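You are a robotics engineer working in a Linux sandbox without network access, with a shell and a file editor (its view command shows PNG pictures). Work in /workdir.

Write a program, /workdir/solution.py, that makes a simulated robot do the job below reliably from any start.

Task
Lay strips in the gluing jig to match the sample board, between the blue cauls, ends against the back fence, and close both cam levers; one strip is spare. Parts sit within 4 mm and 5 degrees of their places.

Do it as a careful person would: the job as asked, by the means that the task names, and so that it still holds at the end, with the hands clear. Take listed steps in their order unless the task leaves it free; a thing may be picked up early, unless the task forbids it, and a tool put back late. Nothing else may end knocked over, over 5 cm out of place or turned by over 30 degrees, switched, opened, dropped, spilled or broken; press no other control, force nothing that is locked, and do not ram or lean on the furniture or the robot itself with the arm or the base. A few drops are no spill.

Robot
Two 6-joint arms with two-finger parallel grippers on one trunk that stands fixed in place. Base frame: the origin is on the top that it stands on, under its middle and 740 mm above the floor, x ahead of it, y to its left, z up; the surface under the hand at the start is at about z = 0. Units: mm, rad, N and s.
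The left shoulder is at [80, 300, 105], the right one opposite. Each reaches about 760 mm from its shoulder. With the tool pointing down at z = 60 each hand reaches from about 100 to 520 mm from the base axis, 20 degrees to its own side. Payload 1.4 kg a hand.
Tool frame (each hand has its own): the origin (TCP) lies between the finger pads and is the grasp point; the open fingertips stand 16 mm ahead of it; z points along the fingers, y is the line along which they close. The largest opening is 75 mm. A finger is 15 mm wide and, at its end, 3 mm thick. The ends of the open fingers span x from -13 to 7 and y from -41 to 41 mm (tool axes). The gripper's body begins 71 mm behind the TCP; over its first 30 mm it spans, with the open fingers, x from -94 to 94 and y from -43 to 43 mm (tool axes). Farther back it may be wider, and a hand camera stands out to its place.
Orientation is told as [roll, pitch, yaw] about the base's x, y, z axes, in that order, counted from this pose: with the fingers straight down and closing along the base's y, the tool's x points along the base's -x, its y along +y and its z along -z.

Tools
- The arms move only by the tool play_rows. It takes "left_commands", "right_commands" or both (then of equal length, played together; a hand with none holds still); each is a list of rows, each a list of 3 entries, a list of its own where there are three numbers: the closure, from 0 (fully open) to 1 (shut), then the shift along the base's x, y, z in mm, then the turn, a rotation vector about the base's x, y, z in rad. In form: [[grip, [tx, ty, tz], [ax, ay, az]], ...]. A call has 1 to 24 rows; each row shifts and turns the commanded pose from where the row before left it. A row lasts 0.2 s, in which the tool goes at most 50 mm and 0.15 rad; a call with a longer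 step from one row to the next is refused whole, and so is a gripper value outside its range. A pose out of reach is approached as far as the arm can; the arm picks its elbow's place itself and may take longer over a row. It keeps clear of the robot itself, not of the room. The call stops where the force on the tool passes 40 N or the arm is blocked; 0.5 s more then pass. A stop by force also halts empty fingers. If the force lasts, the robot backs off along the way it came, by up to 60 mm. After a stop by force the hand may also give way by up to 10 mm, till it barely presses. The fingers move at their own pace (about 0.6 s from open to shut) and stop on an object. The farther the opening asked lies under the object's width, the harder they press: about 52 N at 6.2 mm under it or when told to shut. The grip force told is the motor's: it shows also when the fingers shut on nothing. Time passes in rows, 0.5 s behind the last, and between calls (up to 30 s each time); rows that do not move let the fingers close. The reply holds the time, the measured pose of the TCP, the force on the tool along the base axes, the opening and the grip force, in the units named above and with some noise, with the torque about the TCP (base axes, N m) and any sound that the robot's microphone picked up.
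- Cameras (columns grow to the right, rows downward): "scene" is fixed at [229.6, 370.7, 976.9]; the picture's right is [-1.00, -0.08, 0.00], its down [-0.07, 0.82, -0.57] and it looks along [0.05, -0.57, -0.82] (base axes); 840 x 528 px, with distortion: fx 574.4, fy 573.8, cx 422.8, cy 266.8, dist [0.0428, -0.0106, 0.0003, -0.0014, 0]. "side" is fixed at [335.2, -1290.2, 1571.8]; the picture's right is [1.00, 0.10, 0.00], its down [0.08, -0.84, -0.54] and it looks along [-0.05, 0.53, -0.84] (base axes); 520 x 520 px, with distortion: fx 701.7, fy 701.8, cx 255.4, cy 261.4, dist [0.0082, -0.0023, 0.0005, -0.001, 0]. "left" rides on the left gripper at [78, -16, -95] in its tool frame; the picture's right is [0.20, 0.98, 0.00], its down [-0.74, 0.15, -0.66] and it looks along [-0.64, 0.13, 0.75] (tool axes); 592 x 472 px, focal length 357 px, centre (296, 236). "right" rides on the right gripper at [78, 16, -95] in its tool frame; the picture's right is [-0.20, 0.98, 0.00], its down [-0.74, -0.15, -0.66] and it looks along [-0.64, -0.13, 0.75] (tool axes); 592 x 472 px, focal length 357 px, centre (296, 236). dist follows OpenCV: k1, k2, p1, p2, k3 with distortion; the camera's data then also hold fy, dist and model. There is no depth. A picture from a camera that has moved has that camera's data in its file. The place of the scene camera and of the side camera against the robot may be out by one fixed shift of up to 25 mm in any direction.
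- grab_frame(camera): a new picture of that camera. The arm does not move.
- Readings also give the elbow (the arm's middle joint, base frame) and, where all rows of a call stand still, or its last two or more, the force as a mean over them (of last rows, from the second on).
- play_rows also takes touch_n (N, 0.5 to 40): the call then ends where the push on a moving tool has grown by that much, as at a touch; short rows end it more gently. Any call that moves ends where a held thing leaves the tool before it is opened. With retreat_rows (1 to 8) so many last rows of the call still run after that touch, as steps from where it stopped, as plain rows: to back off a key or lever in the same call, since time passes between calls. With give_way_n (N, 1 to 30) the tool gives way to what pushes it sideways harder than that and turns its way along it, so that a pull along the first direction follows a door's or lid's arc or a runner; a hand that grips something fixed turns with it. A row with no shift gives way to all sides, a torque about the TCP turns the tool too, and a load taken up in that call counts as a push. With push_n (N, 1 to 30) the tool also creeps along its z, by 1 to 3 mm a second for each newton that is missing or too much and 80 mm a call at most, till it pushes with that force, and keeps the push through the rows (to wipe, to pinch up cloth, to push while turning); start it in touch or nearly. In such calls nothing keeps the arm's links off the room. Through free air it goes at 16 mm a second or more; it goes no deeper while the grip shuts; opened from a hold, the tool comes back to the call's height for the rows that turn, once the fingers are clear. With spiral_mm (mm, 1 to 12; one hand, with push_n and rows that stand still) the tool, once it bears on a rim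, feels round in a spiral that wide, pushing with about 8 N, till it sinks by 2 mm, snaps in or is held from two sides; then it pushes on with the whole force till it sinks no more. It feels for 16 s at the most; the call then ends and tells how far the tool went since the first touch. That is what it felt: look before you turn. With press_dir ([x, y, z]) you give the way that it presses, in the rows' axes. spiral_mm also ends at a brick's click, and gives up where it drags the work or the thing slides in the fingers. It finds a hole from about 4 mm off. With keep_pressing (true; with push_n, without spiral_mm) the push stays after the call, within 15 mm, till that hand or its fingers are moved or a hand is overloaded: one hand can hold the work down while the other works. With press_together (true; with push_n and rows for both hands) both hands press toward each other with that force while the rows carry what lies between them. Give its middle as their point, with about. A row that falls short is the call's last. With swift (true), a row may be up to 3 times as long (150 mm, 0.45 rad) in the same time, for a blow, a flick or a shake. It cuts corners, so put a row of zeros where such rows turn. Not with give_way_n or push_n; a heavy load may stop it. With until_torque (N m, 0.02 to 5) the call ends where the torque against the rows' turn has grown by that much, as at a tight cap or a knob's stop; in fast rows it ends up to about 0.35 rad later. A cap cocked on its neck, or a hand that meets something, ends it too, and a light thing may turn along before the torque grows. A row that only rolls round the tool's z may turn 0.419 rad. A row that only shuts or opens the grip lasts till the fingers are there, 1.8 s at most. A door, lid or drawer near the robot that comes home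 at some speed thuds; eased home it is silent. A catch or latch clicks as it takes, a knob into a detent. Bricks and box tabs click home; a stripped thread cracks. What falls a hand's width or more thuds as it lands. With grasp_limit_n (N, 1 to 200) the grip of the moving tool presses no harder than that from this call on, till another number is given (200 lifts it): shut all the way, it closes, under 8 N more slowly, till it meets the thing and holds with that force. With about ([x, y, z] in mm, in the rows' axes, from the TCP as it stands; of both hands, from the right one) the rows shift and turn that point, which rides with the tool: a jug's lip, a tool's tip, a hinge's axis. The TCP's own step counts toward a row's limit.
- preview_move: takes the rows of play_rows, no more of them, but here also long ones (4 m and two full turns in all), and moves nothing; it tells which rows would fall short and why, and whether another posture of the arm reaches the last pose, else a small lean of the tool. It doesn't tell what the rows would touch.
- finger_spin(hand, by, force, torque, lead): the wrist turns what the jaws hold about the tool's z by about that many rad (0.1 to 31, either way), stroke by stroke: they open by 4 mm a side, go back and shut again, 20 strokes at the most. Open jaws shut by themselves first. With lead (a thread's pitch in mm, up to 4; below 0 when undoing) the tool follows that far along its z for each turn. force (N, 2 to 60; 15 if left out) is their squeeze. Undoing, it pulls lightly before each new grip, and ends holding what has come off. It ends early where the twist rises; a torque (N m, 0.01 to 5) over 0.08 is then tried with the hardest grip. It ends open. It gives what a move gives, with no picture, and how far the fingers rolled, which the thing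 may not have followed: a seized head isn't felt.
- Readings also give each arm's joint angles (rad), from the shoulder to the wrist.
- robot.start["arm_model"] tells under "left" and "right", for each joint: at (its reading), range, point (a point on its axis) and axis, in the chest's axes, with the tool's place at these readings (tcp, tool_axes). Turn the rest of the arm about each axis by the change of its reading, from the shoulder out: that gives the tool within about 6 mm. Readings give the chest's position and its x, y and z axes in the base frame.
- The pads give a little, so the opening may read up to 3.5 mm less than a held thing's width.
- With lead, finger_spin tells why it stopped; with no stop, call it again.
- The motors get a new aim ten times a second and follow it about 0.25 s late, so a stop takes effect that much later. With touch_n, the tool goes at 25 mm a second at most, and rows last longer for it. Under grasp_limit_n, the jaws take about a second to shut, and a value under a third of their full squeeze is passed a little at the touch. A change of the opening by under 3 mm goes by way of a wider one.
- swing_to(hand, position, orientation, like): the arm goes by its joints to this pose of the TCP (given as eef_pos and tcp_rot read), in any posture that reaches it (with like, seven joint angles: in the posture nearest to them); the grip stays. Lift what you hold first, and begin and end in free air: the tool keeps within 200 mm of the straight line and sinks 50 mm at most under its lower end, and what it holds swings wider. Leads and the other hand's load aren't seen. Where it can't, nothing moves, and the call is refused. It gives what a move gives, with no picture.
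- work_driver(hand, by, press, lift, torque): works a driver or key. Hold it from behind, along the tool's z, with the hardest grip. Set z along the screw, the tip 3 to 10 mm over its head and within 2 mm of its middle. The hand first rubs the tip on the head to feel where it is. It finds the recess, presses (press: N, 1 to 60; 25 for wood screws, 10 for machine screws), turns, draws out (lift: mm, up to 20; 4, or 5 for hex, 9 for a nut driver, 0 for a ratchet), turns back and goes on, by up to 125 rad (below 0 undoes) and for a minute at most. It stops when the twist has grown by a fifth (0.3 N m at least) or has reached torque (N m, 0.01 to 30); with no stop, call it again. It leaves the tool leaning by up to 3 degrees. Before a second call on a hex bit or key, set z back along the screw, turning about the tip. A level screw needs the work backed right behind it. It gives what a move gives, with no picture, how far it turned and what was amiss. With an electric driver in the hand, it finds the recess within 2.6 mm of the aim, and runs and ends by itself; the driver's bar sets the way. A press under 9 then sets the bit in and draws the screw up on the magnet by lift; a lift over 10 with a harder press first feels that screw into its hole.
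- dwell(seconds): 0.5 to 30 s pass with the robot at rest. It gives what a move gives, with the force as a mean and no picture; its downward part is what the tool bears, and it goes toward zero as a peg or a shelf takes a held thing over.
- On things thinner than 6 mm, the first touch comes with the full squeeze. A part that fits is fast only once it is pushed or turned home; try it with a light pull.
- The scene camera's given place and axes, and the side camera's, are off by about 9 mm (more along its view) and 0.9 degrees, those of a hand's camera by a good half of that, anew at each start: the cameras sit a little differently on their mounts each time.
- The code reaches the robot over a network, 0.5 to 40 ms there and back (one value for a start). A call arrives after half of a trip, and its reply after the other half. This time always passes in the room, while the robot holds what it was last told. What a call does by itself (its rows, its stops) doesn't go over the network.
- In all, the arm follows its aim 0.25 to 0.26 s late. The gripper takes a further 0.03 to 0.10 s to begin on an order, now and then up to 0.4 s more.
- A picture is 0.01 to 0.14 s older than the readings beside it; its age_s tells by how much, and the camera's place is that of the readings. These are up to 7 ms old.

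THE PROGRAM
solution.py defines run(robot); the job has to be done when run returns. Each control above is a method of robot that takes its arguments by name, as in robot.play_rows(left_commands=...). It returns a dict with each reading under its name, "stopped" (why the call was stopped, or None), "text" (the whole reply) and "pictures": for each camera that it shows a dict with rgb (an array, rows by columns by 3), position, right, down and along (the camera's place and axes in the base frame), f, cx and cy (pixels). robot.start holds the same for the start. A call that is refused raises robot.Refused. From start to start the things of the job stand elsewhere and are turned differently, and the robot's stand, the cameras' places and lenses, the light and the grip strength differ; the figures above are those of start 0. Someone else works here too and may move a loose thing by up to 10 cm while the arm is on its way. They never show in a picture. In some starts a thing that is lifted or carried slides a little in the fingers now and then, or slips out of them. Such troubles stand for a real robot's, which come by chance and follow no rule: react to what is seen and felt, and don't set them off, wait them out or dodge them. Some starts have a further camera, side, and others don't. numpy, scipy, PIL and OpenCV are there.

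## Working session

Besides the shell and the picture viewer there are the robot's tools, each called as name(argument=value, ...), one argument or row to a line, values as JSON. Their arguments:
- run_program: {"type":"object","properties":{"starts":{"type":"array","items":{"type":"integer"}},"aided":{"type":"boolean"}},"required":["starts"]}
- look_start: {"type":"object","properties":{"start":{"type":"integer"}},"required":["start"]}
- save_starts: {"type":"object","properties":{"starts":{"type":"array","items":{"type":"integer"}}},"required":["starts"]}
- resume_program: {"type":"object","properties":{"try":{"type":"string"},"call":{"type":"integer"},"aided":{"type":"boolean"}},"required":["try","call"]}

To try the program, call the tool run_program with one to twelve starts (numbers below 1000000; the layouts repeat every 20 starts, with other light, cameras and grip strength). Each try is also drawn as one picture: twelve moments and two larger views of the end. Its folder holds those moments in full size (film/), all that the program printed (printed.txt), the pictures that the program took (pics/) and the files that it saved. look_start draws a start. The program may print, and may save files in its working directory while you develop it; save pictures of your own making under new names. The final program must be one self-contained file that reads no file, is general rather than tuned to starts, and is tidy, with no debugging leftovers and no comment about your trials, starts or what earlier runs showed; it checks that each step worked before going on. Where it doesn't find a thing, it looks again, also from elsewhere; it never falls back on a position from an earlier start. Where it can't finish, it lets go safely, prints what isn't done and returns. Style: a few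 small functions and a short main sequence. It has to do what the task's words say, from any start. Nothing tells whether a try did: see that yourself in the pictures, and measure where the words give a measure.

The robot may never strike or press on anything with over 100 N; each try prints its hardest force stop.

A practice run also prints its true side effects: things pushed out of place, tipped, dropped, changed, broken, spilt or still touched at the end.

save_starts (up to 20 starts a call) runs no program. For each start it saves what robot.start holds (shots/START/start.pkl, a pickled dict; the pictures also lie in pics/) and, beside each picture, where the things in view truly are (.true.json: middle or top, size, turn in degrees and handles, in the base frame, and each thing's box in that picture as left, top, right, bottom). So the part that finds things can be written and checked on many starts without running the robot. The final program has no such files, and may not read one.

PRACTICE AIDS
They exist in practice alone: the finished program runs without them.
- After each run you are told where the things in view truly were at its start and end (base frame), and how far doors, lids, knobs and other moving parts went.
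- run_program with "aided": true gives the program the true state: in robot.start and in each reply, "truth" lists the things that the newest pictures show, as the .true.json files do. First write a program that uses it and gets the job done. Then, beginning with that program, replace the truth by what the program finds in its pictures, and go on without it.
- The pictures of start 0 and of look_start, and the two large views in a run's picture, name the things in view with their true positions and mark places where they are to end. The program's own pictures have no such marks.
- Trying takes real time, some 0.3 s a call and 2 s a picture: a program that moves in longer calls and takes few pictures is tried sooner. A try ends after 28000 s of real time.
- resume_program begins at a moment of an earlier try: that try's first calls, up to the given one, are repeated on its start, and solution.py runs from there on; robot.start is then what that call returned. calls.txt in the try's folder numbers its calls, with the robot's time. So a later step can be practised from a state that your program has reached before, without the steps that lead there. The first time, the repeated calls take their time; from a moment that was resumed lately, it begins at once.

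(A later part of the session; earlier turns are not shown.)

```bash
cd /workdir; ls; ls runs | tail -5; cd dev; ls; wc -l *.py; cat build.py; cat /workdir/solution.py | head -20
```

```text
dev
pics
runs
shots
solution.py
start0
view
033_start285
033_start286
033_start290
033_start292
033_start293
F.pkl
P.pkl
__pycache__
arm.py
arm1.py
ba.py
bench.py
build.py
cal1.py
cal2.py
cal3.py
calls.py
col1.py
col2.py
col3.py
col3_runs.pkl
col3_shots.pkl
col4.py
col5.py
coldata.pkl
drops.py
e1.py
e2.py
e3.py
e4.py
exp.py
fartest.py
fing.py
fit0.py
fr1.py
harness.py
hcams.pkl
hcams2.pkl
hcams3.pkl
hcams4.pkl
hviews.pkl
hviews18.pkl
hviews19.pkl
jig0.py
kin.py
main.py
mkset.py
mkviews.py
mkviews19.py
models.py
mont.py
rec.py
reg.pkl
replay.py
scams.pkl
see.py
set_runs.pkl
set_shots.pkl
shorts.py
skills.py
snap.py
steps.py
sweep.py
t1.py
t10.py
t11.py
t12.py
t13.py
t14.py
t15.py
t16.py
t17.py
t18.py
t19.py
t2.py
t20.py
t21.py
t22.py
t23.py
t24.py
t25.py
t26.py
t27.py
t28.py
t29.py
t3.py
t30.py
t31.py
t32.py
t33.py
t4.py
t5.py
t6.py
t7.py
t8.py
t9.py
trouble.py
ver.py
vis0.py
   201 arm.py
    31 arm1.py
    62 ba.py
   206 bench.py
     7 build.py
    15 cal1.py
    14 cal2.py
    35 cal3.py
     8 calls.py
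    43 col1.py
    28 col2.py
    23 col3.py
    19 col4.py
    26 col5.py
    28 drops.py
    24 e1.py
    37 e2.py
    16 e3.py
    27 e4.py
    31 exp.py
    17 fartest.py
    48 fing.py
   104 fit0.py
    15 fr1.py
   115 harness.py
    21 jig0.py
    38 kin.py
  1763 main.py
    66 mkset.py
    26 mkviews.py
    33 mkviews19.py
   365 models.py
    12 mont.py
    26 rec.py
    55 replay.py
   366 see.py
    14 shorts.py
   625 skills.py
    27 snap.py
    11 steps.py
    15 sweep.py
    54 t1.py
    25 t10.py
    26 t11.py
    10 t12.py
     4 t13.py
    27 t14.py
    17 t15.py
     9 t16.py
    16 t17.py
    15 t18.py
    21 t19.py
    31 t2.py
    27 t20.py
    29 t21.py
    15 t22.py
    12 t23.py
    15 t24.py
    19 t25.py
    10 t26.py
    33 t27.py
    27 t28.py
    15 t29.py
    11 t3.py
     8 t30.py
    17 t31.py
    12 t32.py
    14 t33.py
    15 t4.py
    13 t5.py
     8 t6.py
    23 t7.py
    15 t8.py
    16 t9.py
    17 trouble.py
     4 ver.py
    14 vis0.py
  5287 total
import sys,os
D='/workdir/dev/'
src=''.join(open(D+f).read() for f in ('see.py','models.py','arm.py','bench.py','skills.py') if os.path.exists(D+f))
open(D+'main.py','w').write(src)
if len(sys.argv)>1 and sys.argv[1]=='final': open('/workdir/solution.py','w').write(src)
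else: open('/workdir/solution.py','w').write("import os,sys\nos.environ['OMP_NUM_THREADS']=os.environ['OPENBLAS_NUM_THREADS']='1'\nsys.path.insert(0,'/workdir/dev')\nfrom %s import run\n"%(sys.argv[1] if len(sys.argv)>1 else 'harness'))
print(src.count('\n'),'lines')
import os,sys
os.environ['OMP_NUM_THREADS']=os.environ['OPENBLAS_NUM_THREADS']='1'
sys.path.insert(0,'/workdir/dev')
from drops import run
```

```bash
cd /workdir/dev; cat see.py
```

```text
import re
from collections import Counter
from functools import cache
from itertools import product

import cv2
import numpy as np
from scipy.spatial import ConvexHull
from scipy.spatial.transform import Rotation

DEG = np.pi / 180

# Colour classes. Each look of a class (lit, shaded, glaring) is a mean and a spread of
# (log R/G, log G/B, log brightness), counted from the colour of the table.
TABLE, PLATE, PALE, BROWN, RED, BLUE, DARK = range(7)
LOOKS = [
    (TABLE, (0, 0, 0), (.04, .055, .25)), (TABLE, (0, .08, -.8), (.055, .1, .45)),
    (PLATE, (.08, -.05, .6), (.035, .045, .3)), (PLATE, (.11, -.02, .1), (.035, .05, .3)),
    (PALE, (.15, .1, .6), (.045, .07, .27)), (PALE, (.19, .18, .2), (.04, .08, .3)),
    (PALE, (.25, .36, -.1), (.05, .15, .38)),
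    (BROWN, (.44, .33, -.35), (.08, .14, .3)), (BROWN, (.49, .64, -1), (.1, .2, .38)),
    (BROWN, (.28, .04, .05), (.08, .08, .32)), (BROWN, (.57, .52, -.05), (.065, .2, .28)),
    (BROWN, (.61, .9, -.45), (.07, .17, .4)),
    (RED, (1, .55, -.8), (.13, .28, .5)), (RED, (.84, .22, -.2), (.1, .13, .28)), (RED, (.55, 0, .1), (.14, .08, .3)),
    (BLUE, (-.7, -.55, -.4), (.33, .13, .55)), (BLUE, (-.18, -.35, .4), (.14, .1, .3)),
    (DARK, (.08, -.1, -1), (.08, .11, .45)),
]


def turn(vector):
    return cv2.Rodrigues(np.asarray(vector, float))[0]


def turn_of(matrix):
    return Rotation.from_matrix(matrix[:3, :3]).as_rotvec()


def frame(place, axes=np.eye(3)):
    pose = np.eye(4)
    pose[:3, :3], pose[:3, 3] = axes, place
    return pose


def flat(x, y, yaw=0.0, z=0.0):
    return frame([x, y, z], turn([0, 0, yaw]))


def twist(six):
    return frame(six[:3], turn(six[3:]))


def twists(sixes):
    poses = np.tile(np.eye(4), (len(sixes), 1, 1))
    poses[:, :3, :3], poses[:, :3, 3] = Rotation.from_rotvec(sixes[:, 3:]).as_matrix(), sixes[:, :3]
    return poses


def from_axes(place, axes):
    """The pose whose x, y and z are nearest to three given directions."""
    return frame(place, Rotation.from_matrix(np.transpose(axes)).as_matrix())


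def carry(pose, points):
    return np.asarray(points) @ pose[:3, :3].T + pose[:3, 3]


def heading(pose):
    return np.arctan2(pose[1, 0], pose[0, 0])


inv = np.linalg.inv
norm = np.linalg.norm


class Shape:
    """A convex solid: its face planes and closely spaced points on its edges."""

    def __init__(self, colour, corners):
        self.colour, self.corners = colour, np.array(corners, float)
        hull = ConvexHull(self.corners)
        self.planes = np.unique(hull.equations.round(5), axis=0)
        edges = []
        for i, others in enumerate(hull.neighbors):
            for k, j in enumerate(others):
                one, two = hull.equations[i, :3], hull.equations[j, :3]
                if i < j and one @ two < .9999:
                    a, b = self.corners[np.delete(hull.simplices[i], k)]
                    n = int(norm(b - a) / 1.5) + 1
                    at = a + np.outer((np.arange(n) + .5) / n, b - a)
                    rest = np.r_[(b - a) / norm(b - a), one, two, norm(b - a) / n]
                    edges.append(np.c_[at, np.tile(rest, (n, 1))])
        self.edges = np.vstack(edges)


def box(colour, xs, ys, zs):
    return Shape(colour, [(x, y, z) for x in xs for y in ys for z in zs])


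def drum(colour, x, y, radius, zs):
    return Shape(colour, [(x + radius * np.cos(a), y + radius * np.sin(a), z)
                          for a in np.arange(24) * 15 * DEG for z in zs])


class Body:
    """A rigid thing, placed against its parent, with the covariance of that place."""

    def __init__(self, name, shapes, pose, parent=None):
        self.name, self.shapes, self.pose, self.parent = name, shapes, pose, parent
        self.doubt = np.zeros((6, 6))

    def loosen(self, mm=(0, 0, 0), degrees=(0, 0, 0)):
        self.doubt = self.doubt + np.diag(np.r_[mm, np.multiply(degrees, DEG)] ** 2)
        return self

    def world(self):
        return self.pose if self.parent is None else self.parent.world() @ self.pose

    def frozen(self):
        return Body(self.name, self.shapes, self.world())

    def rides_on(self, other):
        return self is other or (self.parent is not None and self.parent.rides_on(other))


class Solids:
    """Bodies frozen where they are now, to measure distances to."""

    def __init__(self, bodies):
        planes = [shape.planes @ inv(body.world()) for body in bodies for shape in body.shapes]
        self.planes, self.starts = np.vstack(planes), np.cumsum([0, *map(len, planes[:-1])])

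    def clearance(self, points):
        return np.maximum.reduceat(self.planes[:, :3] @ points.T + self.planes[:, 3:], self.starts).min()


class View:
    """One picture, freed of distortion, with the body that stands for its camera."""

    def __init__(self, picture, camera):
        rgb, self.f, self.camera = picture["rgb"], picture["f"], camera
        self.centre = np.array([picture["cx"], picture["cy"]]) - .5
        if "dist" in picture:
            ideal = np.array([[self.f, 0, self.centre[0]], [0, self.f, self.centre[1]], [0, 0, 1]])
            real = ideal.copy()
            real[1, 1] = picture["fy"]
            rgb = cv2.undistort(rgb, real, np.array(picture["dist"], float), None, ideal)
        self.rgb = cv2.GaussianBlur(rgb.astype(np.float32), (0, 0), .6)
        self.size = np.array(rgb.shape[1::-1])
        r, g, b = cv2.split(np.log(self.rgb + 12))
        self.raw_tone = cv2.merge([r - g, g - b, (r + g + b) / 3])

    def project(self, points):
        """Pixels of points in the base frame; far outside the picture if behind the camera."""
        seen = carry(inv(self.camera.world()), points)
        depth = seen[..., 2:]
        return np.where(depth > 5, self.f * seen[..., :2] / np.maximum(depth, 5) + self.centre, -1e4)

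    def inside(self, pixels, border=4):
        return np.all((pixels > border) & (pixels < self.size - 1 - border), axis=-1)

    def rays(self, pixels):
        return np.c_[(pixels - self.centre) / self.f, np.ones(len(pixels))] @ self.camera.world()[:3, :3].T

    def cast(self, pixels, bodies):
        """What each pixel shows: its depth, the body's index (-1 for the table) and the colour."""
        eye, rays = self.camera.world()[:3, 3], self.rays(pixels)
        depth = -eye[2] / np.minimum(rays[:, 2], -1e-3)
        owner, colour = np.full(len(rays), -1), np.full(len(rays), TABLE)
        for index, body in enumerate(bodies):
            pose = body.world()
            for shape in body.shapes:
                corners = self.project(carry(pose, shape.corners))
                near = np.arange(len(rays))
                if corners.max() < -9e3:
                    continue
                if corners.min() > -9e3:
                    near = near[np.all((pixels >= corners.min(0)) & (pixels <= corners.max(0)), 1)]
                slope = rays[near] @ pose[:3, :3] @ shape.planes[:, :3].T + 1e-12
                meet = -(shape.planes @ inv(pose) @ np.r_[eye, 1]) / slope
                enter = np.where(slope < 0, meet, 0).max(1)
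                hit = (enter > 0) & (enter < np.where(slope > 0, meet, 1e9).min(1)) & (enter < depth[near])
                depth[near[hit]], owner[near[hit]], colour[near[hit]] = enter[hit], index, shape.colour
        return depth, owner, colour

    def backdrop(self, bodies):
        """Maps of the depth, the body and the colour that every third pixel should show."""
        pixels = np.mgrid[1:self.size[1]:3, 1:self.size[0]:3][::-1].transpose(1, 2, 0)
        return [values.reshape(pixels.shape[:2]) for values in self.cast(pixels.reshape(-1, 2), bodies)]

    def classify(self, bodies):
        """Balance the picture on table and jig plate, and give each pixel its class odds."""
        pixels = np.mgrid[4:self.size[0] - 4:8, 4:self.size[1] - 4:8].reshape(2, -1).T
        depth, _, colour = self.cast(pixels, bodies)
        ground = self.camera.world()[:3, 3] + self.rays(pixels) * depth[:, None]
        tone = self.raw_tone[pixels[:, 1], pixels[:, 0]]
        usable = (abs(ground[:, 0] - 350) < 300) & (abs(ground[:, 1]) < 750)
        table = usable & (colour == TABLE) & (abs(tone[:, 0] + .04) < .14) & (abs(tone[:, 1] - .08) < .2)
        table &= (tone[:, 2] > 3.8) & (tone[:, 2] < 5.3)
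        plate = (colour == PLATE) & (abs(tone[:, 0]) < .2) & (abs(tone[:, 1]) < .2) & (tone[:, 2] > 4.6)
        votes = np.r_[tone[table], tone[plate] - LOOKS[2][1], np.tile([-.04, .09, 4.55], (20, 1))]
        self.tone = self.raw_tone - np.median(votes, 0).astype(np.float32)
        odds = np.zeros((DARK + 1, *self.tone.shape[:2]), np.float32)
        for colour, mean, spread in LOOKS:
            off = cv2.transform(self.tone, np.c_[np.diag(1 / np.array(spread)), -np.divide(mean, spread)])
            np.maximum(odds[colour], (1 + cv2.transform(off * off, np.full((1, 3), 1 / 8))) ** -5, out=odds[colour])
        self.odds = odds / (odds.sum(0) + .004)

    def allow_glare(self, bodies):
        """Count white as pale wood away from the jig's plate: in glare, maple looks like it."""
        plate = cv2.dilate((self.backdrop(bodies)[2] == PLATE).astype(np.uint8), np.ones((13, 13)))
        self.odds[PALE] += self.odds[PLATE] * (1 - cv2.resize(plate, tuple(self.size)))

    def tone_at(self, points):
        """The middle tone of the picture at these points of the base frame."""
        pixels = self.project(points)
        x, y = pixels[self.inside(pixels)].round().astype(int).T
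        return np.median(self.tone[y, x], 0) if len(x) else np.zeros(3)

    def odds_at(self, colours, pixels, odds=None):
        x, y = (np.clip(pixels[..., i] + .5, 0, self.size[i] - 1).astype(int) for i in (0, 1))
        return (self.odds if odds is None else odds)[colours, y, x]


class Outline:
    """The edge points of the bodies that a view should show, and the colours on their two sides."""

    def __init__(self, view, bodies, spacing=5.0):
        eye, rows = view.camera.world()[:3, 3], []
        for index, body in enumerate(bodies):
            pose = body.world()
            edges = np.vstack([shape.edges for shape in body.shapes])
            sight = carry(inv(pose), eye) - edges[:, :3]
            one, two = (np.sum(edges[:, k:k + 3] * sight, 1) > 0 for k in (6, 9))
            sharp = np.sum(edges[:, 6:9] * edges[:, 9:12], 1) < .5
            edges = edges[(one != two) | (one & two & sharp)]
            points = carry(pose, edges[:, :3])
            pixels = view.project(points)
            step = view.project(points + edges[:, 3:6] @ pose[:3, :3].T * edges[:, 12:]) - pixels
            length = norm(step, axis=1) * view.inside(pixels)
            keep = np.diff(np.cumsum(np.minimum(length, spacing)) // spacing, prepend=0) > 0
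            rows.append(np.c_[points, pixels, step[:, ::-1] * [-1, 1] / (length[:, None] + 1e-9),
                              np.full(len(points), index)][keep])
        rows = np.vstack(rows)
        depth = carry(inv(view.camera.world()), rows[:, :3])[:, 2]
        sides = [view.cast(rows[:, 3:5] + k * rows[:, 5:7], bodies) for k in (-2, 2)]
        shown = view.cast(rows[:, 3:5], bodies)[0] > depth - 1.5
        shown &= (sides[0][1] == rows[:, 7]) | (sides[1][1] == rows[:, 7])
        shown &= (sides[0][2] != DARK) | (sides[1][2] != DARK)
        inner = np.flatnonzero(shown & (sides[0][1] == sides[1][1]) & (depth < 200))
        for k in (-8, 8):  # a faint inner edge would be drawn to an outer one close by
            shown[inner] &= view.cast(rows[inner, 3:5] + k * rows[inner, 5:7], bodies)[1] == rows[inner, 7]
        rows = rows[shown]
        self.points, self.pixels, self.normals = rows[:, :3], rows[:, 3:5], rows[:, 5:7]
        self.owner = rows[:, 7].astype(int)
        self.colours = [side[2][shown] for side in sides]
        self.view, self.bodies, self.found = view, bodies, np.zeros(len(rows))

    def support(self, *bodies, where=True):
        """How many edge points of these bodies are in view, and the share of them that a fit found."""
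        found = self.found[np.isin(self.owner, [self.bodies.index(body) for body in bodies]) & where]
        return len(found), found.sum() / max(len(found), 1)

    def merit(self, body):
        count, share = self.support(body)
        return count * (share - .5)

    def motion(self, mover):
        """How the pixels move with a small twist of the mover: points by 2 by 6."""
        sign = np.array([body.rides_on(mover) for body in self.bodies])[self.owner] * 1.0
        sign -= self.view.camera.rides_on(mover)
        pose, camera = mover.world(), self.view.camera.world()
        axes = pose[:3, :3].T
        spin = np.cross(axes, (self.points - pose[:3, 3])[:, None])
        moves = np.concatenate([np.broadcast_to(axes, spin.shape), spin], 1) @ camera[:3, :3]
        seen = carry(inv(camera), self.points)[:, None]
        shift = (moves[..., :2] - seen[..., :2] / seen[..., 2:] * moves[..., 2:]) * self.view.f / seen[..., 2:]
        return shift.transpose(0, 2, 1) * sign[:, None, None]

    def edges_near(self, reach):
        """Offsets along each normal, and how well an edge of the expected colours shows there."""
        offsets = np.arange(-reach - 1, reach + 1.1, .5)
        line = self.pixels[:, None] + offsets[:, None] * self.normals[:, None]
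        along = self.normals[:, None, ::-1] * [1.3, -1.3]
        profile = sum(cv2.remap(self.view.rgb, (line + k * along).astype(np.float32), None, cv2.INTER_LINEAR,
                                borderMode=cv2.BORDER_REPLICATE) for k in (-1, 0, 1)) / 3
        step = profile[:, 3:] - profile[:, :-3]
        grey = step.mean(2, keepdims=True)
        size = np.sqrt(grey[..., 0] ** 2 + 3 * np.sum((step - grey) ** 2, 2))
        before, size, after = size[:, :-2], size[:, 1:-1], size[:, 2:]
        peak = (size > before) & (size >= after)
        offsets = offsets[2:-3] + .25 + peak * .25 * (after - before) / np.maximum(2 * size - before - after, 1e-6)
        level = profile[:, 2:-3].mean(2) + 25
        merit = peak * np.clip((size / level - .035) / .12, 0, 1)
        line = self.pixels[:, None] + offsets[..., None] * self.normals[:, None]
        for k, colours in zip((-2.5, 2.5), self.colours):
            merit = merit * (.25 + .75 * np.sqrt(self.view.odds_at(colours[:, None], line + k * self.normals[:, None])))
        return offsets, merit


def climb(merit, start):
    """The best of ever closer random tries; merit(tries, stage) is weighed against a unit normal about zero."""
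    rng = np.random.default_rng(0)
    mean, spread, best = start, 1.4 * np.eye(len(start)), start
    for stage, count in enumerate((1500, 500, 400, 300, 300)):
        tries = np.r_[[best], mean + rng.normal(size=(count, len(start))) @ spread.T]
        elite = tries[np.argsort(.5 * np.sum(tries ** 2, 1) - merit(tries, stage))[:25]]
        best, mean = elite[0], (elite[0] + elite.mean(0)) / 2
        spread = np.linalg.cholesky(np.cov(elite.T) * 1.5 + 1e-4 * np.eye(len(start)))
    return best


def match_colours(outline, motion, start):
    """The step of one mover that best lays the outline's colours on the picture's."""
    use = np.flatnonzero((outline.colours[0] != outline.colours[1]) & (np.abs(motion).sum((1, 2)) > 0))
    use = use[::len(use) // 400 + 1]

    def merit(tries, stage):
        at = outline.pixels[use] + np.einsum("nik,tk->tni", motion[use], tries - start, optimize=True)
        one, two = (outline.view.odds_at(colours[use], at + way * max(6 - stage, 2.5) * outline.normals[use])
                    for way, colours in zip((-1, 1), outline.colours))
        return (one + two + 2 * one * two).sum(1) * 20 / max(len(use), 60)

    return climb(merit, start) if len(use) > 7 else start


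def fit(view, bodies, movers):
    """Move the movers, within their doubt, till the bodies' edges lie on the picture's; give the outline."""
    roots = []
    for mover in movers:
        size, axes = np.linalg.eigh(mover.doubt)
        roots.append(axes[:, size > 1e-9] * np.sqrt(size[size > 1e-9]))
    spans = np.split(np.arange(sum(root.shape[1] for root in roots)), np.cumsum([r.shape[1] for r in roots])[:-1])
    starts, state = [mover.pose for mover in movers], np.zeros(spans[-1][-1] + 1)

    def settle():
        for mover, start, root, span in zip(movers, starts, roots, spans):
            mover.pose = start @ twist(root @ state[span])
        return Outline(view, bodies)

    outline = settle()
    for mover, root, span in zip(movers, roots, spans):
        motion = outline.motion(mover) @ root
        if np.abs(motion).max(initial=0) > 3:
            state[span] = match_colours(outline, motion, state[span])
            outline = settle()
    for widths in ((4, 3, 3, 2), (2, 2, 1.5, 1), (1, 1, .8)):
        outline = settle()
        if len(outline.owner) < 5:
            return outline
        slope = np.hstack([np.einsum("ni,nik->nk", outline.normals, outline.motion(mover) @ root)
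                           for mover, root in zip(movers, roots)])
        offsets, merit = outline.edges_near(3 * widths[0])
        base = state.copy()
        for width in widths:
            miss = offsets - (slope @ (state - base))[:, None]
            weight = merit * np.exp(-.5 * (miss / width) ** 2)
            total = weight.sum(1)
            outline.found = total / (total + .1)
            miss = (weight * miss).sum(1) / (total + 1e-9)
            weighted = slope.T * outline.found / (2 + width ** 2)
            firmness = weighted @ slope + np.eye(len(state))
            state += np.linalg.solve(firmness, weighted @ miss - state)
    for mover, start, root, span in zip(movers, starts, roots, spans):
        mover.pose = start @ twist(root @ state[span])
        mover.doubt = root @ inv(firmness)[np.ix_(span, span)] @ root.T
    return outline
```

```bash
cd /workdir/dev; cat models.py
```

```text
# ---------------------------------------------------------------- the things

LENGTH = 200
KINDS = {  # colour, width, height
    "caul": (BLUE, 20, 40), "maple": (PALE, 16, 22), "padauk": (RED, 16, 22),
    "narrow walnut": (BROWN, 16, 22), "wide walnut": (BROWN, 30, 22), "cherry": (BROWN, 34, 22),
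}
STRIPE_TONES = {  # in the sample, counted from maple
    "maple": (0, 0, 0), "padauk": (.77, .5, -1.15), "cherry": (.4, .44, -.69),
    "wide walnut": (.3, .36, -1.13), "narrow walnut": (.3, .36, -1.13),
}
BOARD = 190
AXIS = np.outer(np.linspace(-90, 90, 37), [1, 0, 0])
# The jig's frame has its origin under the near cam's pivot, x toward the back fence, y toward the side fence.
BED, BACK_FENCE, SIDE_FENCE, WALL = 12, 152, 276, 505
JIG_MIDDLE = 52, 130, 0
LEVER_OPEN, LEVER_SHUT, LEVER_LENGTH = -80 * DEG, -180 * DEG, 63.2


class Part(Body):
    """A strip or caul; its frame has x along it, z through its upper face and the origin in its middle."""

    def __init__(self, name, pose, on_side=False, askew=False):
        super().__init__(name, [], pose)
        self.on_side, self.askew, self.measured, self.seated = on_side, askew, False, False
        self.nudges = self.relays = 0
        self.rename(name)

    def rename(self, name):
        self.name, (self.colour, *sizes) = name, KINDS[name]
        self.width, self.height = sizes[::-1] if self.on_side else sizes
        self.shapes = [box(self.colour, *[(-size / 2, size / 2) for size in (LENGTH, self.width, self.height)])]

    def turn_frame(self, vector):
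        """Turn the frame by a quarter or half turn; the part itself stays as it is."""
        axes = turn(vector)
        self.pose = self.pose @ frame([0, 0, 0], axes)
        self.doubt = np.kron(np.eye(2), axes.T) @ self.doubt @ np.kron(np.eye(2), axes)
        self.on_side ^= bool(abs(axes[2, 2]) < .5)
        self.rename(self.name)

    def face_up(self):
        self.turn_frame([-np.round(np.arctan2(*self.pose[2, 1:3]) / (90 * DEG)) * 90 * DEG, 0, 0])

    def lay_level(self, level):
        world = self.world()
        self.pose, self.parent = flat(*world[:2, 3], heading(world), level + self.height / 2), None
        self.doubt, self.askew = np.zeros((6, 6)), False
        self.loosen((3, 2, 0), (0, 0, 1))

    def unsettle(self, mm):
        """Allow for the part to be shifted and turned by about so much on what it lies on."""
        return self.loosen((1.5 * mm, mm, 0), (0, 0, .4 * mm))


def may_be(part, other, mm):
    """Whether two parts may be the same one, by their colour and place."""
    return part.colour == other.colour and norm((part.pose - other.pose)[:2, 3]) < mm


def make_jig(pose):
    """The jig and its two cam levers."""
    jig = Body("jig", [box(PLATE, (-64, 176), (-64, 300), (0, BED)),
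                       box(PALE, (-64, 176), (SIDE_FENCE, 300), (BED, 40)),
                       box(PALE, (BACK_FENCE, 176), (41, SIDE_FENCE), (BED, 26))], pose)
    lever = [drum(PALE, -1.1, -16.9, 28, (15, 35)), box(PALE, (-12, 73.7), (-8.4, 8.4), (37.4, 45)),
             drum(RED, LEVER_LENGTH, 0, 8.9, (45, 80))]
    return [jig] + [Body("lever", lever, flat(x, 0, LEVER_OPEN), jig) for x in (0, 110)]


def make_sample(jig):
    """The sample board, x up its slope and z out of its face, and its stand behind the back fence."""
    stand = Body("stand", [box(PALE, (-89, 65), (-80, 80), (0, 30)), box(PALE, (-89, -54), (-80, 80), (30, 51)),
                           box(PALE, (30, 62), (-65, 65), (30, 150))], flat(365, 161), jig)
    board = [box(BROWN, (-100, 100), (-BOARD / 2, BOARD / 2), (-11, 11))]
    return [stand, Body("sample", board, frame([0, 0, 125], turn([0, -65 * DEG, 0])), stand)]


def make_fingers(tool, opening):
    tip = [(7.6, -.7, 11), (7.6, 2.2, 11), (-4, -.7, 11), (-4, 2, 11)]
    knee = [(7.3, -.3, -11.4), (7.3, 5.7, -11.4), (-23, -.3, -11.4)]
    root = [(8.3, 4.6, -56.4), (8.3, 23.2, -56.4), (-65.8, 3.2, -56.4),
            (8.3, 4.6, -80), (8.3, 22.3, -80), (-75.8, 3.2, -80)]
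    return Body("fingers", [Shape(DARK, np.add(corners, [0, opening / 2, 0]) * [1, side, 1])
                            for side in (-1, 1) for corners in (tip + knee, knee + root)], np.eye(4), tool)


# ---------------------------------------------------------------- finding things in a picture

CELL = 4
FLOOR = np.mgrid[-100:800:CELL, -900:900:CELL].transpose(1, 2, 0).astype(float)


def floor_map(view, image, z):
    """A picture's values as they lie on the level z, in the cells of FLOOR."""
    pixels = view.project(np.dstack([FLOOR, np.full(FLOOR.shape[:2], z)])).astype(np.float32)
    return cv2.remap(image, pixels, None, cv2.INTER_LINEAR)


def patch(length, width, yaw):
    """A filter that averages a floor map over a turned rectangle."""
    reach = int(np.hypot(length, width) / 2 / CELL) + 1
    x, y = np.mgrid[-reach:reach + 1, -reach:reach + 1] * CELL
    along, across = x * np.cos(yaw) + y * np.sin(yaw), y * np.cos(yaw) - x * np.sin(yaw)
    return (np.clip((length / 2 - abs(along)) / CELL + .5, 0, 1)
            * np.clip((width / 2 - abs(across)) / CELL + .5, 0, 1)).astype(np.float32)


def ringed(length, width, ends, sides, yaw):
    """Filters for the mean over a rectangle, over the bands at its ends and over those at its sides."""
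    size = len(patch(length + 2 * ends, width + 2 * sides, yaw))
    core, longer, wider = (np.pad(p, (size - len(p)) // 2) for p in (
        patch(length, width, yaw), patch(length + 2 * ends, width, yaw), patch(length, width + 2 * sides, yaw)))
    return [p / p.sum() for p in (core, longer - core, wider - core)]


def peaks(scores, yaws, least, count, apart):
    """The best places (x, y, yaw) in a stack of floor maps, one map for each yaw."""
    best, yaw = np.max(scores, 0), np.array(yaws)[np.argmax(scores, 0)]
    found = []
    while len(found) < count and best.max() > least:
        at = np.unravel_index(best.argmax(), best.shape)
        found.append((best[at], *FLOOR[at], yaw[at]))
        local = (FLOOR - FLOOR[at]) @ turn([0, 0, yaw[at]])[:2, :2]
        best[np.all(abs(local) < apart, axis=2)] = -1
    return found


def find_jig(view):
    """The jig and its levers, if the picture shows them."""
    plate = floor_map(view, view.odds[PLATE] + view.odds[PALE], BED)
    table = floor_map(view, view.odds[TABLE], 0)
    yaws, scores = np.arange(-30, 31, 10) * DEG, []
    for yaw in yaws:
        core, ends, sides = ringed(240, 364, 28, 28, yaw)
        scores.append(cv2.filter2D(plate - table, -1, core) + cv2.filter2D(table, -1, (ends + sides) / 2))
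    best, least = None, .5
    for _, x, y, yaw in peaks(scores, yaws, .5, 3, (50, 50)):
        bodies = make_jig(flat(x, y, yaw) @ flat(-56, -118))
        for mm, degrees in ((20, 6), (5, 1.5)):
            bodies[0].loosen((mm, mm, mm / 3), (degrees / 10, degrees / 10, degrees))
            count, share = fit(view, bodies, bodies[:1]).support(*bodies)
        if count > 100 and share > least:
            best, least = bodies, share
    return best


def read_sample(view, board):
    """The kinds of strip across the sample board, and by how much the next best reading is worse."""
    tones = np.array([view.tone_at(carry(board.world(), [(x, y, 11) for x in range(-60, 90, 5)]))
                      for y in np.arange(BOARD / 2 - .5, -BOARD / 2, -1)])
    tones -= np.median(tones[tones[:, 2] >= np.percentile(tones[:, 2], 80)], 0)
    readings = {0: [(0, [])]}
    for start in range(BOARD):
        for name, tone in STRIPE_TONES.items() if start in readings else ():
            end = start + KINDS[name][1]
            off = (tones[start + 4:end - 4] - tone) / (.09, .3, .35)
            misfit = np.minimum(np.sum(off ** 2, 1), 9).mean() * (end - start) + 16 if end <= BOARD else np.inf
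            longer = [(cost + misfit, names + [name]) for cost, names in readings[start]]
            readings[end] = sorted(readings.get(end, []) + longer)[:2]
    (best, names), (second, _) = readings[BOARD]
    return (second - best) * (best < 3.5 * BOARD), names


def cover(view, bodies, part, colours):
    """The mean odds of some colours where the picture should show a part, and the share of it in view."""
    points = carry(part.world(), np.mgrid[-.47:.47:40j, -.25:.25:2j, -.25:.25:2j].reshape(3, -1).T
                   * [LENGTH, part.width, part.height])
    pixels = view.project(points)
    pixels = pixels[view.inside(pixels)]
    pixels = pixels[view.cast(pixels, bodies)[1] == bodies.index(part)]
    return sum(view.odds_at(colour, pixels).sum() for colour in colours) / max(len(pixels), 1), len(pixels) / len(points)


def looks_real(view, outline, part):
    """Whether a fitted part shows its own colour, sharp edges and an end."""
    filled, shown = cover(view, outline.bodies, part, [part.colour])
    local = carry(inv(part.world()), outline.points)
    ends = [outline.support(part, where=way * local[:, 0] > LENGTH / 2 - 1) for way in (-1, 1)]
    end = max(share if count > 1 else 0 for count, share in ends)
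    return shown > .3 and filled > .4 and outline.support(part)[1] > .55 and end > .3


def stands_free(view, bodies, part):
    """Whether the table shows beside a part, as it doesn't beside a piece of the room."""
    beside = []
    for way in (-1, 1):
        pixels = view.project(carry(part.world(), [(x, way * (part.width / 2 + d), -part.height / 2)
                                                   for x in range(-90, 91, 10) for d in (4, 8, 14, 22, 30)]))
        pixels = pixels[view.inside(pixels)]
        pixels = pixels[view.cast(pixels, bodies)[2] == TABLE]
        beside.append(view.odds_at(TABLE, pixels).mean() if len(pixels) > 5 else 1)
    return min(beside) > .12


def explained(view, bodies, part):
    """How many more pixels have the expected colour with a part among the bodies than without it."""
    corners = view.project(carry(part.world(), part.shapes[0].corners))
    low, high = np.clip([corners.min(0), corners.max(0)], 0, view.size - 1).astype(int)
    pixels = np.mgrid[low[0]:high[0]:2, low[1]:high[1]:2].reshape(2, -1).T
    without, with_it = (view.odds_at(view.cast(pixels, bodies + more)[2], pixels).sum() for more in ([], [part]))
    return with_it - without


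def coverage(view, bodies, colour):
    """A function that tells, for many poses of a part, how much of its colour it covers that the bodies leave open."""
    depth, _, colours = view.backdrop(bodies)
    odds = view.odds[:, 1::3, 1::3]
    gain = odds[colour] - np.take_along_axis(odds, colours[None], 0)[0]
    grids = [np.mgrid[-.5:.5:2j, -.25:.25:2j, -.25:.25:2j], np.mgrid[-.48:.48:25j, -.5:.5:2j, -.33:.33:3j],
             np.mgrid[-.48:.48:25j, -.33:.33:3j, -.5:.5:2j]]
    points = np.vstack([grid.reshape(3, -1).T for grid in grids])

    def covered(part, poses):
        size, poses = np.array([LENGTH, part.width, part.height]), inv(view.camera.world()) @ poses
        patches = np.sign(points) * (abs(points) > .49) * size.prod() / size / [4, 75, 75]
        axes = poses[:, :3, :3].transpose(0, 2, 1)
        seen = points * size @ axes + poses[:, None, :3, 3]
        far = np.maximum(seen[..., 2], 20)
        pixels = view.f * seen[..., :2] / far[..., None] + view.centre
        x, y = (np.clip(pixels[..., i] / 3, 0, gain.shape[1 - i] - 1).astype(int) for i in (0, 1))
        area = np.maximum(-np.sum(patches @ axes * seen, 2), 0) * 170 ** 2 / far ** 3
        return np.sum(area * gain[y, x] * view.inside(pixels) * (far < depth[y, x] + 4), 1) / 40

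    return covered


def relocate(view, bodies, part):
    """Look for a part farther afield than a fit does, and move it if its edges show better there."""
    spread = np.array((35, 0, 2, 0, 8 * DEG, 0) if part.parent else (35, 12, 0, 0, 0, 4 * DEG))
    covered = coverage(view, [body for body in bodies if body is not part], part.colour)
    step = spread * climb(lambda tries, _: covered(part, part.world() @ twists(tries * spread)), np.zeros(6))
    if norm(step * [1, 1, 1, 20, 100, 100]) < 5:
        return False
    old = fit(view, bodies, [part]).merit(part), part.pose, part.doubt
    part.pose, part.doubt = part.pose @ twist(step), np.diag((spread / 4) ** 2)
    if fit(view, bodies, [part]).merit(part) > old[0] + 3:
        return True
    _, part.pose, part.doubt = old
    return False


def identify(view, bodies, part):
    """Make a brown strip the kind whose width and tone fit the picture best."""
    if part.colour != BROWN or part.measured:
        return
    others, rivals = [body for body in around(bodies, part.pose) if body is not part], []
    redness = np.clip(view.tone_at(carry(part.pose, AXIS + [0, 0, 11])) @ (10.7, -1.6, 1.7) - 4.45, -1, 1)
    for name, favour in (("narrow walnut", 1), ("wide walnut", 1), ("cherry", 1 + .3 * redness)):
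        rival = Part(name, part.pose).loosen((4, 5, 0), (0, 0, 1.5))
        fit(view, others + [rival], [rival])
        rivals.append((favour * explained(view, others, rival), name, rival.pose))
    _, name, pose = max(rivals)
    if name != part.name:
        part.pose = pose
        part.rename(name)


def on_table(jig, x, y):
    """Whether a place lies well inside the table's wooden rim, which looks like a maple strip."""
    x, y, _ = carry(inv(jig.pose), [x, y, 0])
    return -300 < x < WALL - 50 and -470 < y < 690


def guess_places(view, bodies, names, levels):
    """Where the picture shows a strip's length of colour that the bodies don't explain, the likeliest first."""
    _, owner, colours = view.backdrop(bodies)
    fixtures = [index for index, body in enumerate(bodies) if body.name in ("stand", "sample", "fingers")]
    yaws, guesses = np.arange(0, 180, 5) * DEG, []
    for name, level in product(names, levels):
        colour, width, height = KINDS[name]
        known = cv2.dilate(((colours == colour) | np.isin(owner, fixtures)).astype(np.uint8), np.ones((2, 2)))
        odds = view.odds[colour] * (1 - cv2.resize(known, tuple(view.size)))
        maps = [floor_map(view, odds, level + z) for z in (2, height / 2, height - 2)]
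        solid = (np.min(maps, 0) + np.mean(maps, 0)) / 2
        if cv2.blur(solid, (3, 3)).max() > .5:
            filters = [ringed(LENGTH, width, 14, 8, yaw) for yaw in yaws]
            scores = [cv2.filter2D(solid, -1, core - .6 * ends - .6 * sides) for core, ends, sides in filters]
            guesses += [(score, name, flat(x, y, yaw, level + height / 2))
                        for score, x, y, yaw in peaks(scores, yaws, .2, 7, (150, 14))
                        if on_table(bodies[0], x, y)]
    return [guess[1:] for guess in sorted(guesses, key=lambda guess: -guess[0])]


def around(bodies, pose):
    return [body for body in bodies if not isinstance(body, Part) or norm(body.world()[:3, 3] - pose[:3, 3]) < 230]


def find_parts(view, bodies):
    """The parts that a picture shows standing on the table, besides the known bodies."""
    found = []
    for name, pose in guess_places(view, bodies, ("caul", "maple", "padauk", "narrow walnut", "wide walnut"), [0]):
        part, near = Part(name, pose).loosen((12, 4, 0), (0, 0, 2)), around(bodies + found, pose)
        if Solids(near).clearance(carry(pose, AXIS * .8 - [0, 0, 4])) > 4 \
                and looks_real(view, fit(view, near + [part], [part]), part):
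            identify(view, near, part)
            found.append(part)
    return [part for part in found if stands_free(view, bodies + found, part)]


def terrain(bodies):
    """How high the bodies stand over each square millimetre of FLOOR."""
    heights = np.zeros(np.multiply(FLOOR.shape[:2], CELL), np.float32)
    solids = [carry(body.world(), shape.corners) for body in bodies for shape in body.shapes]
    for corners in sorted(solids, key=lambda corners: corners[:, 2].max()):
        outline = cv2.convexHull((corners[:, :2] - FLOOR[0, 0])[:, ::-1].round().astype(np.int32))
        cv2.fillConvexPoly(heights, outline, corners[:, 2].max())
    return cv2.erode(heights, np.ones((5, 5)))


def resting(part, heights, places):
    """The poses in which a part lies on the heights, one for each row of x, y, yaw and roll."""
    along, slopes = np.linspace(-99, 99, 19), np.linspace(-.4, .4, 41)
    section = np.mgrid[0:1, -.5:.5:3j, -.5:.5:3j].reshape(3, -1).T * [0, part.width, part.height]
    axes = Rotation.from_euler("ZX", places[:, 2:]).as_matrix().transpose(0, 2, 1)
    points = (np.outer(along, [1, 0, 0])[:, None] + section) @ axes[:, None]
    x, y = (np.clip(points[..., i] + places[:, i, None, None] - FLOOR[0, 0, i], 0, heights.shape[i] - 1).astype(int)
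            for i in (0, 1))
    needed = (heights[x, y] - points[..., 2]).max(2)
    levels = (needed[:, None] - np.outer(slopes, along)).max(2)
    spins = Rotation.from_euler("ZYX", np.c_[places[:, 2], -np.arctan(slopes[levels.argmin(1)]), places[:, 3]])
    return twists(np.c_[places[:, :2], levels.min(1), spins.as_rotvec()])


def find_stray(views, bodies, name, guesses):
    """A part near one of the guesses, lying on whatever and however, and in how many of the views it shows so."""
    heights, rivals = terrain(bodies), []
    covers = [coverage(view, bodies + [view.fingers], KINDS[name][0]) for view in views]
    for roll, play in ((0, 0), (90, 0), (45, 15), (-45, 15)):
        part, spread = Part(name, np.eye(4)), np.array([16, 8, 3 * DEG, play * DEG])

        def poses(guess, tries):
            places = carry(guess, tries[:, :3] * spread[:3] * [1, 1, 0])[:, :2]
            return resting(part, heights, np.c_[places, tries[:, 2:] * spread[2:] + [heading(guess), roll * DEG]])

        def merit(poses):
            return sum(covered(part, poses) for covered in covers)

        tried = np.vstack([poses(guess, climb(lambda tries, _: merit(poses(guess, tries)), np.zeros(4))[None])
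                           for guess in guesses])
        part.pose = tried[merit(tried).argmax()]
        part.face_up()
        part.askew = part.pose[2, 2] < .9995
        near = around(bodies, part.pose)
        if part.askew:
            part.loosen((0, 0, 1), (2.5, .5, 0))
        outlines = [fit(view, near + [view.fingers, part], [part.unsettle(1.5)]) for view in views]
        seen = sum(looks_real(view, outline, part) and covered(part, part.pose[None])[0] > 8
                   for view, outline, covered in zip(views, outlines, covers))
        rivals.append((merit(tried).max() + sum(outline.merit(part) for outline in outlines) - 2 * play, seen, part))
    return max(rivals, key=lambda rival: rival[0])[:0:-1]


def read_lever(view, bodies, lever):
    """Turn a lever to the angle at which the picture shows it; true if it does."""
    best, most = lever.pose, 5
    for angle in np.linspace(LEVER_OPEN, LEVER_SHUT, 6):
        lever.pose, lever.doubt = flat(*lever.pose[:2, 3], angle), np.zeros((6, 6))
        count, share = fit(view, bodies, [lever.loosen(degrees=(0, 0, 7))]).support(lever)
        if count * (share - .28) > most:
            best, most = lever.pose, count * (share - .28)
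    lever.pose = best
    return most > 5
```

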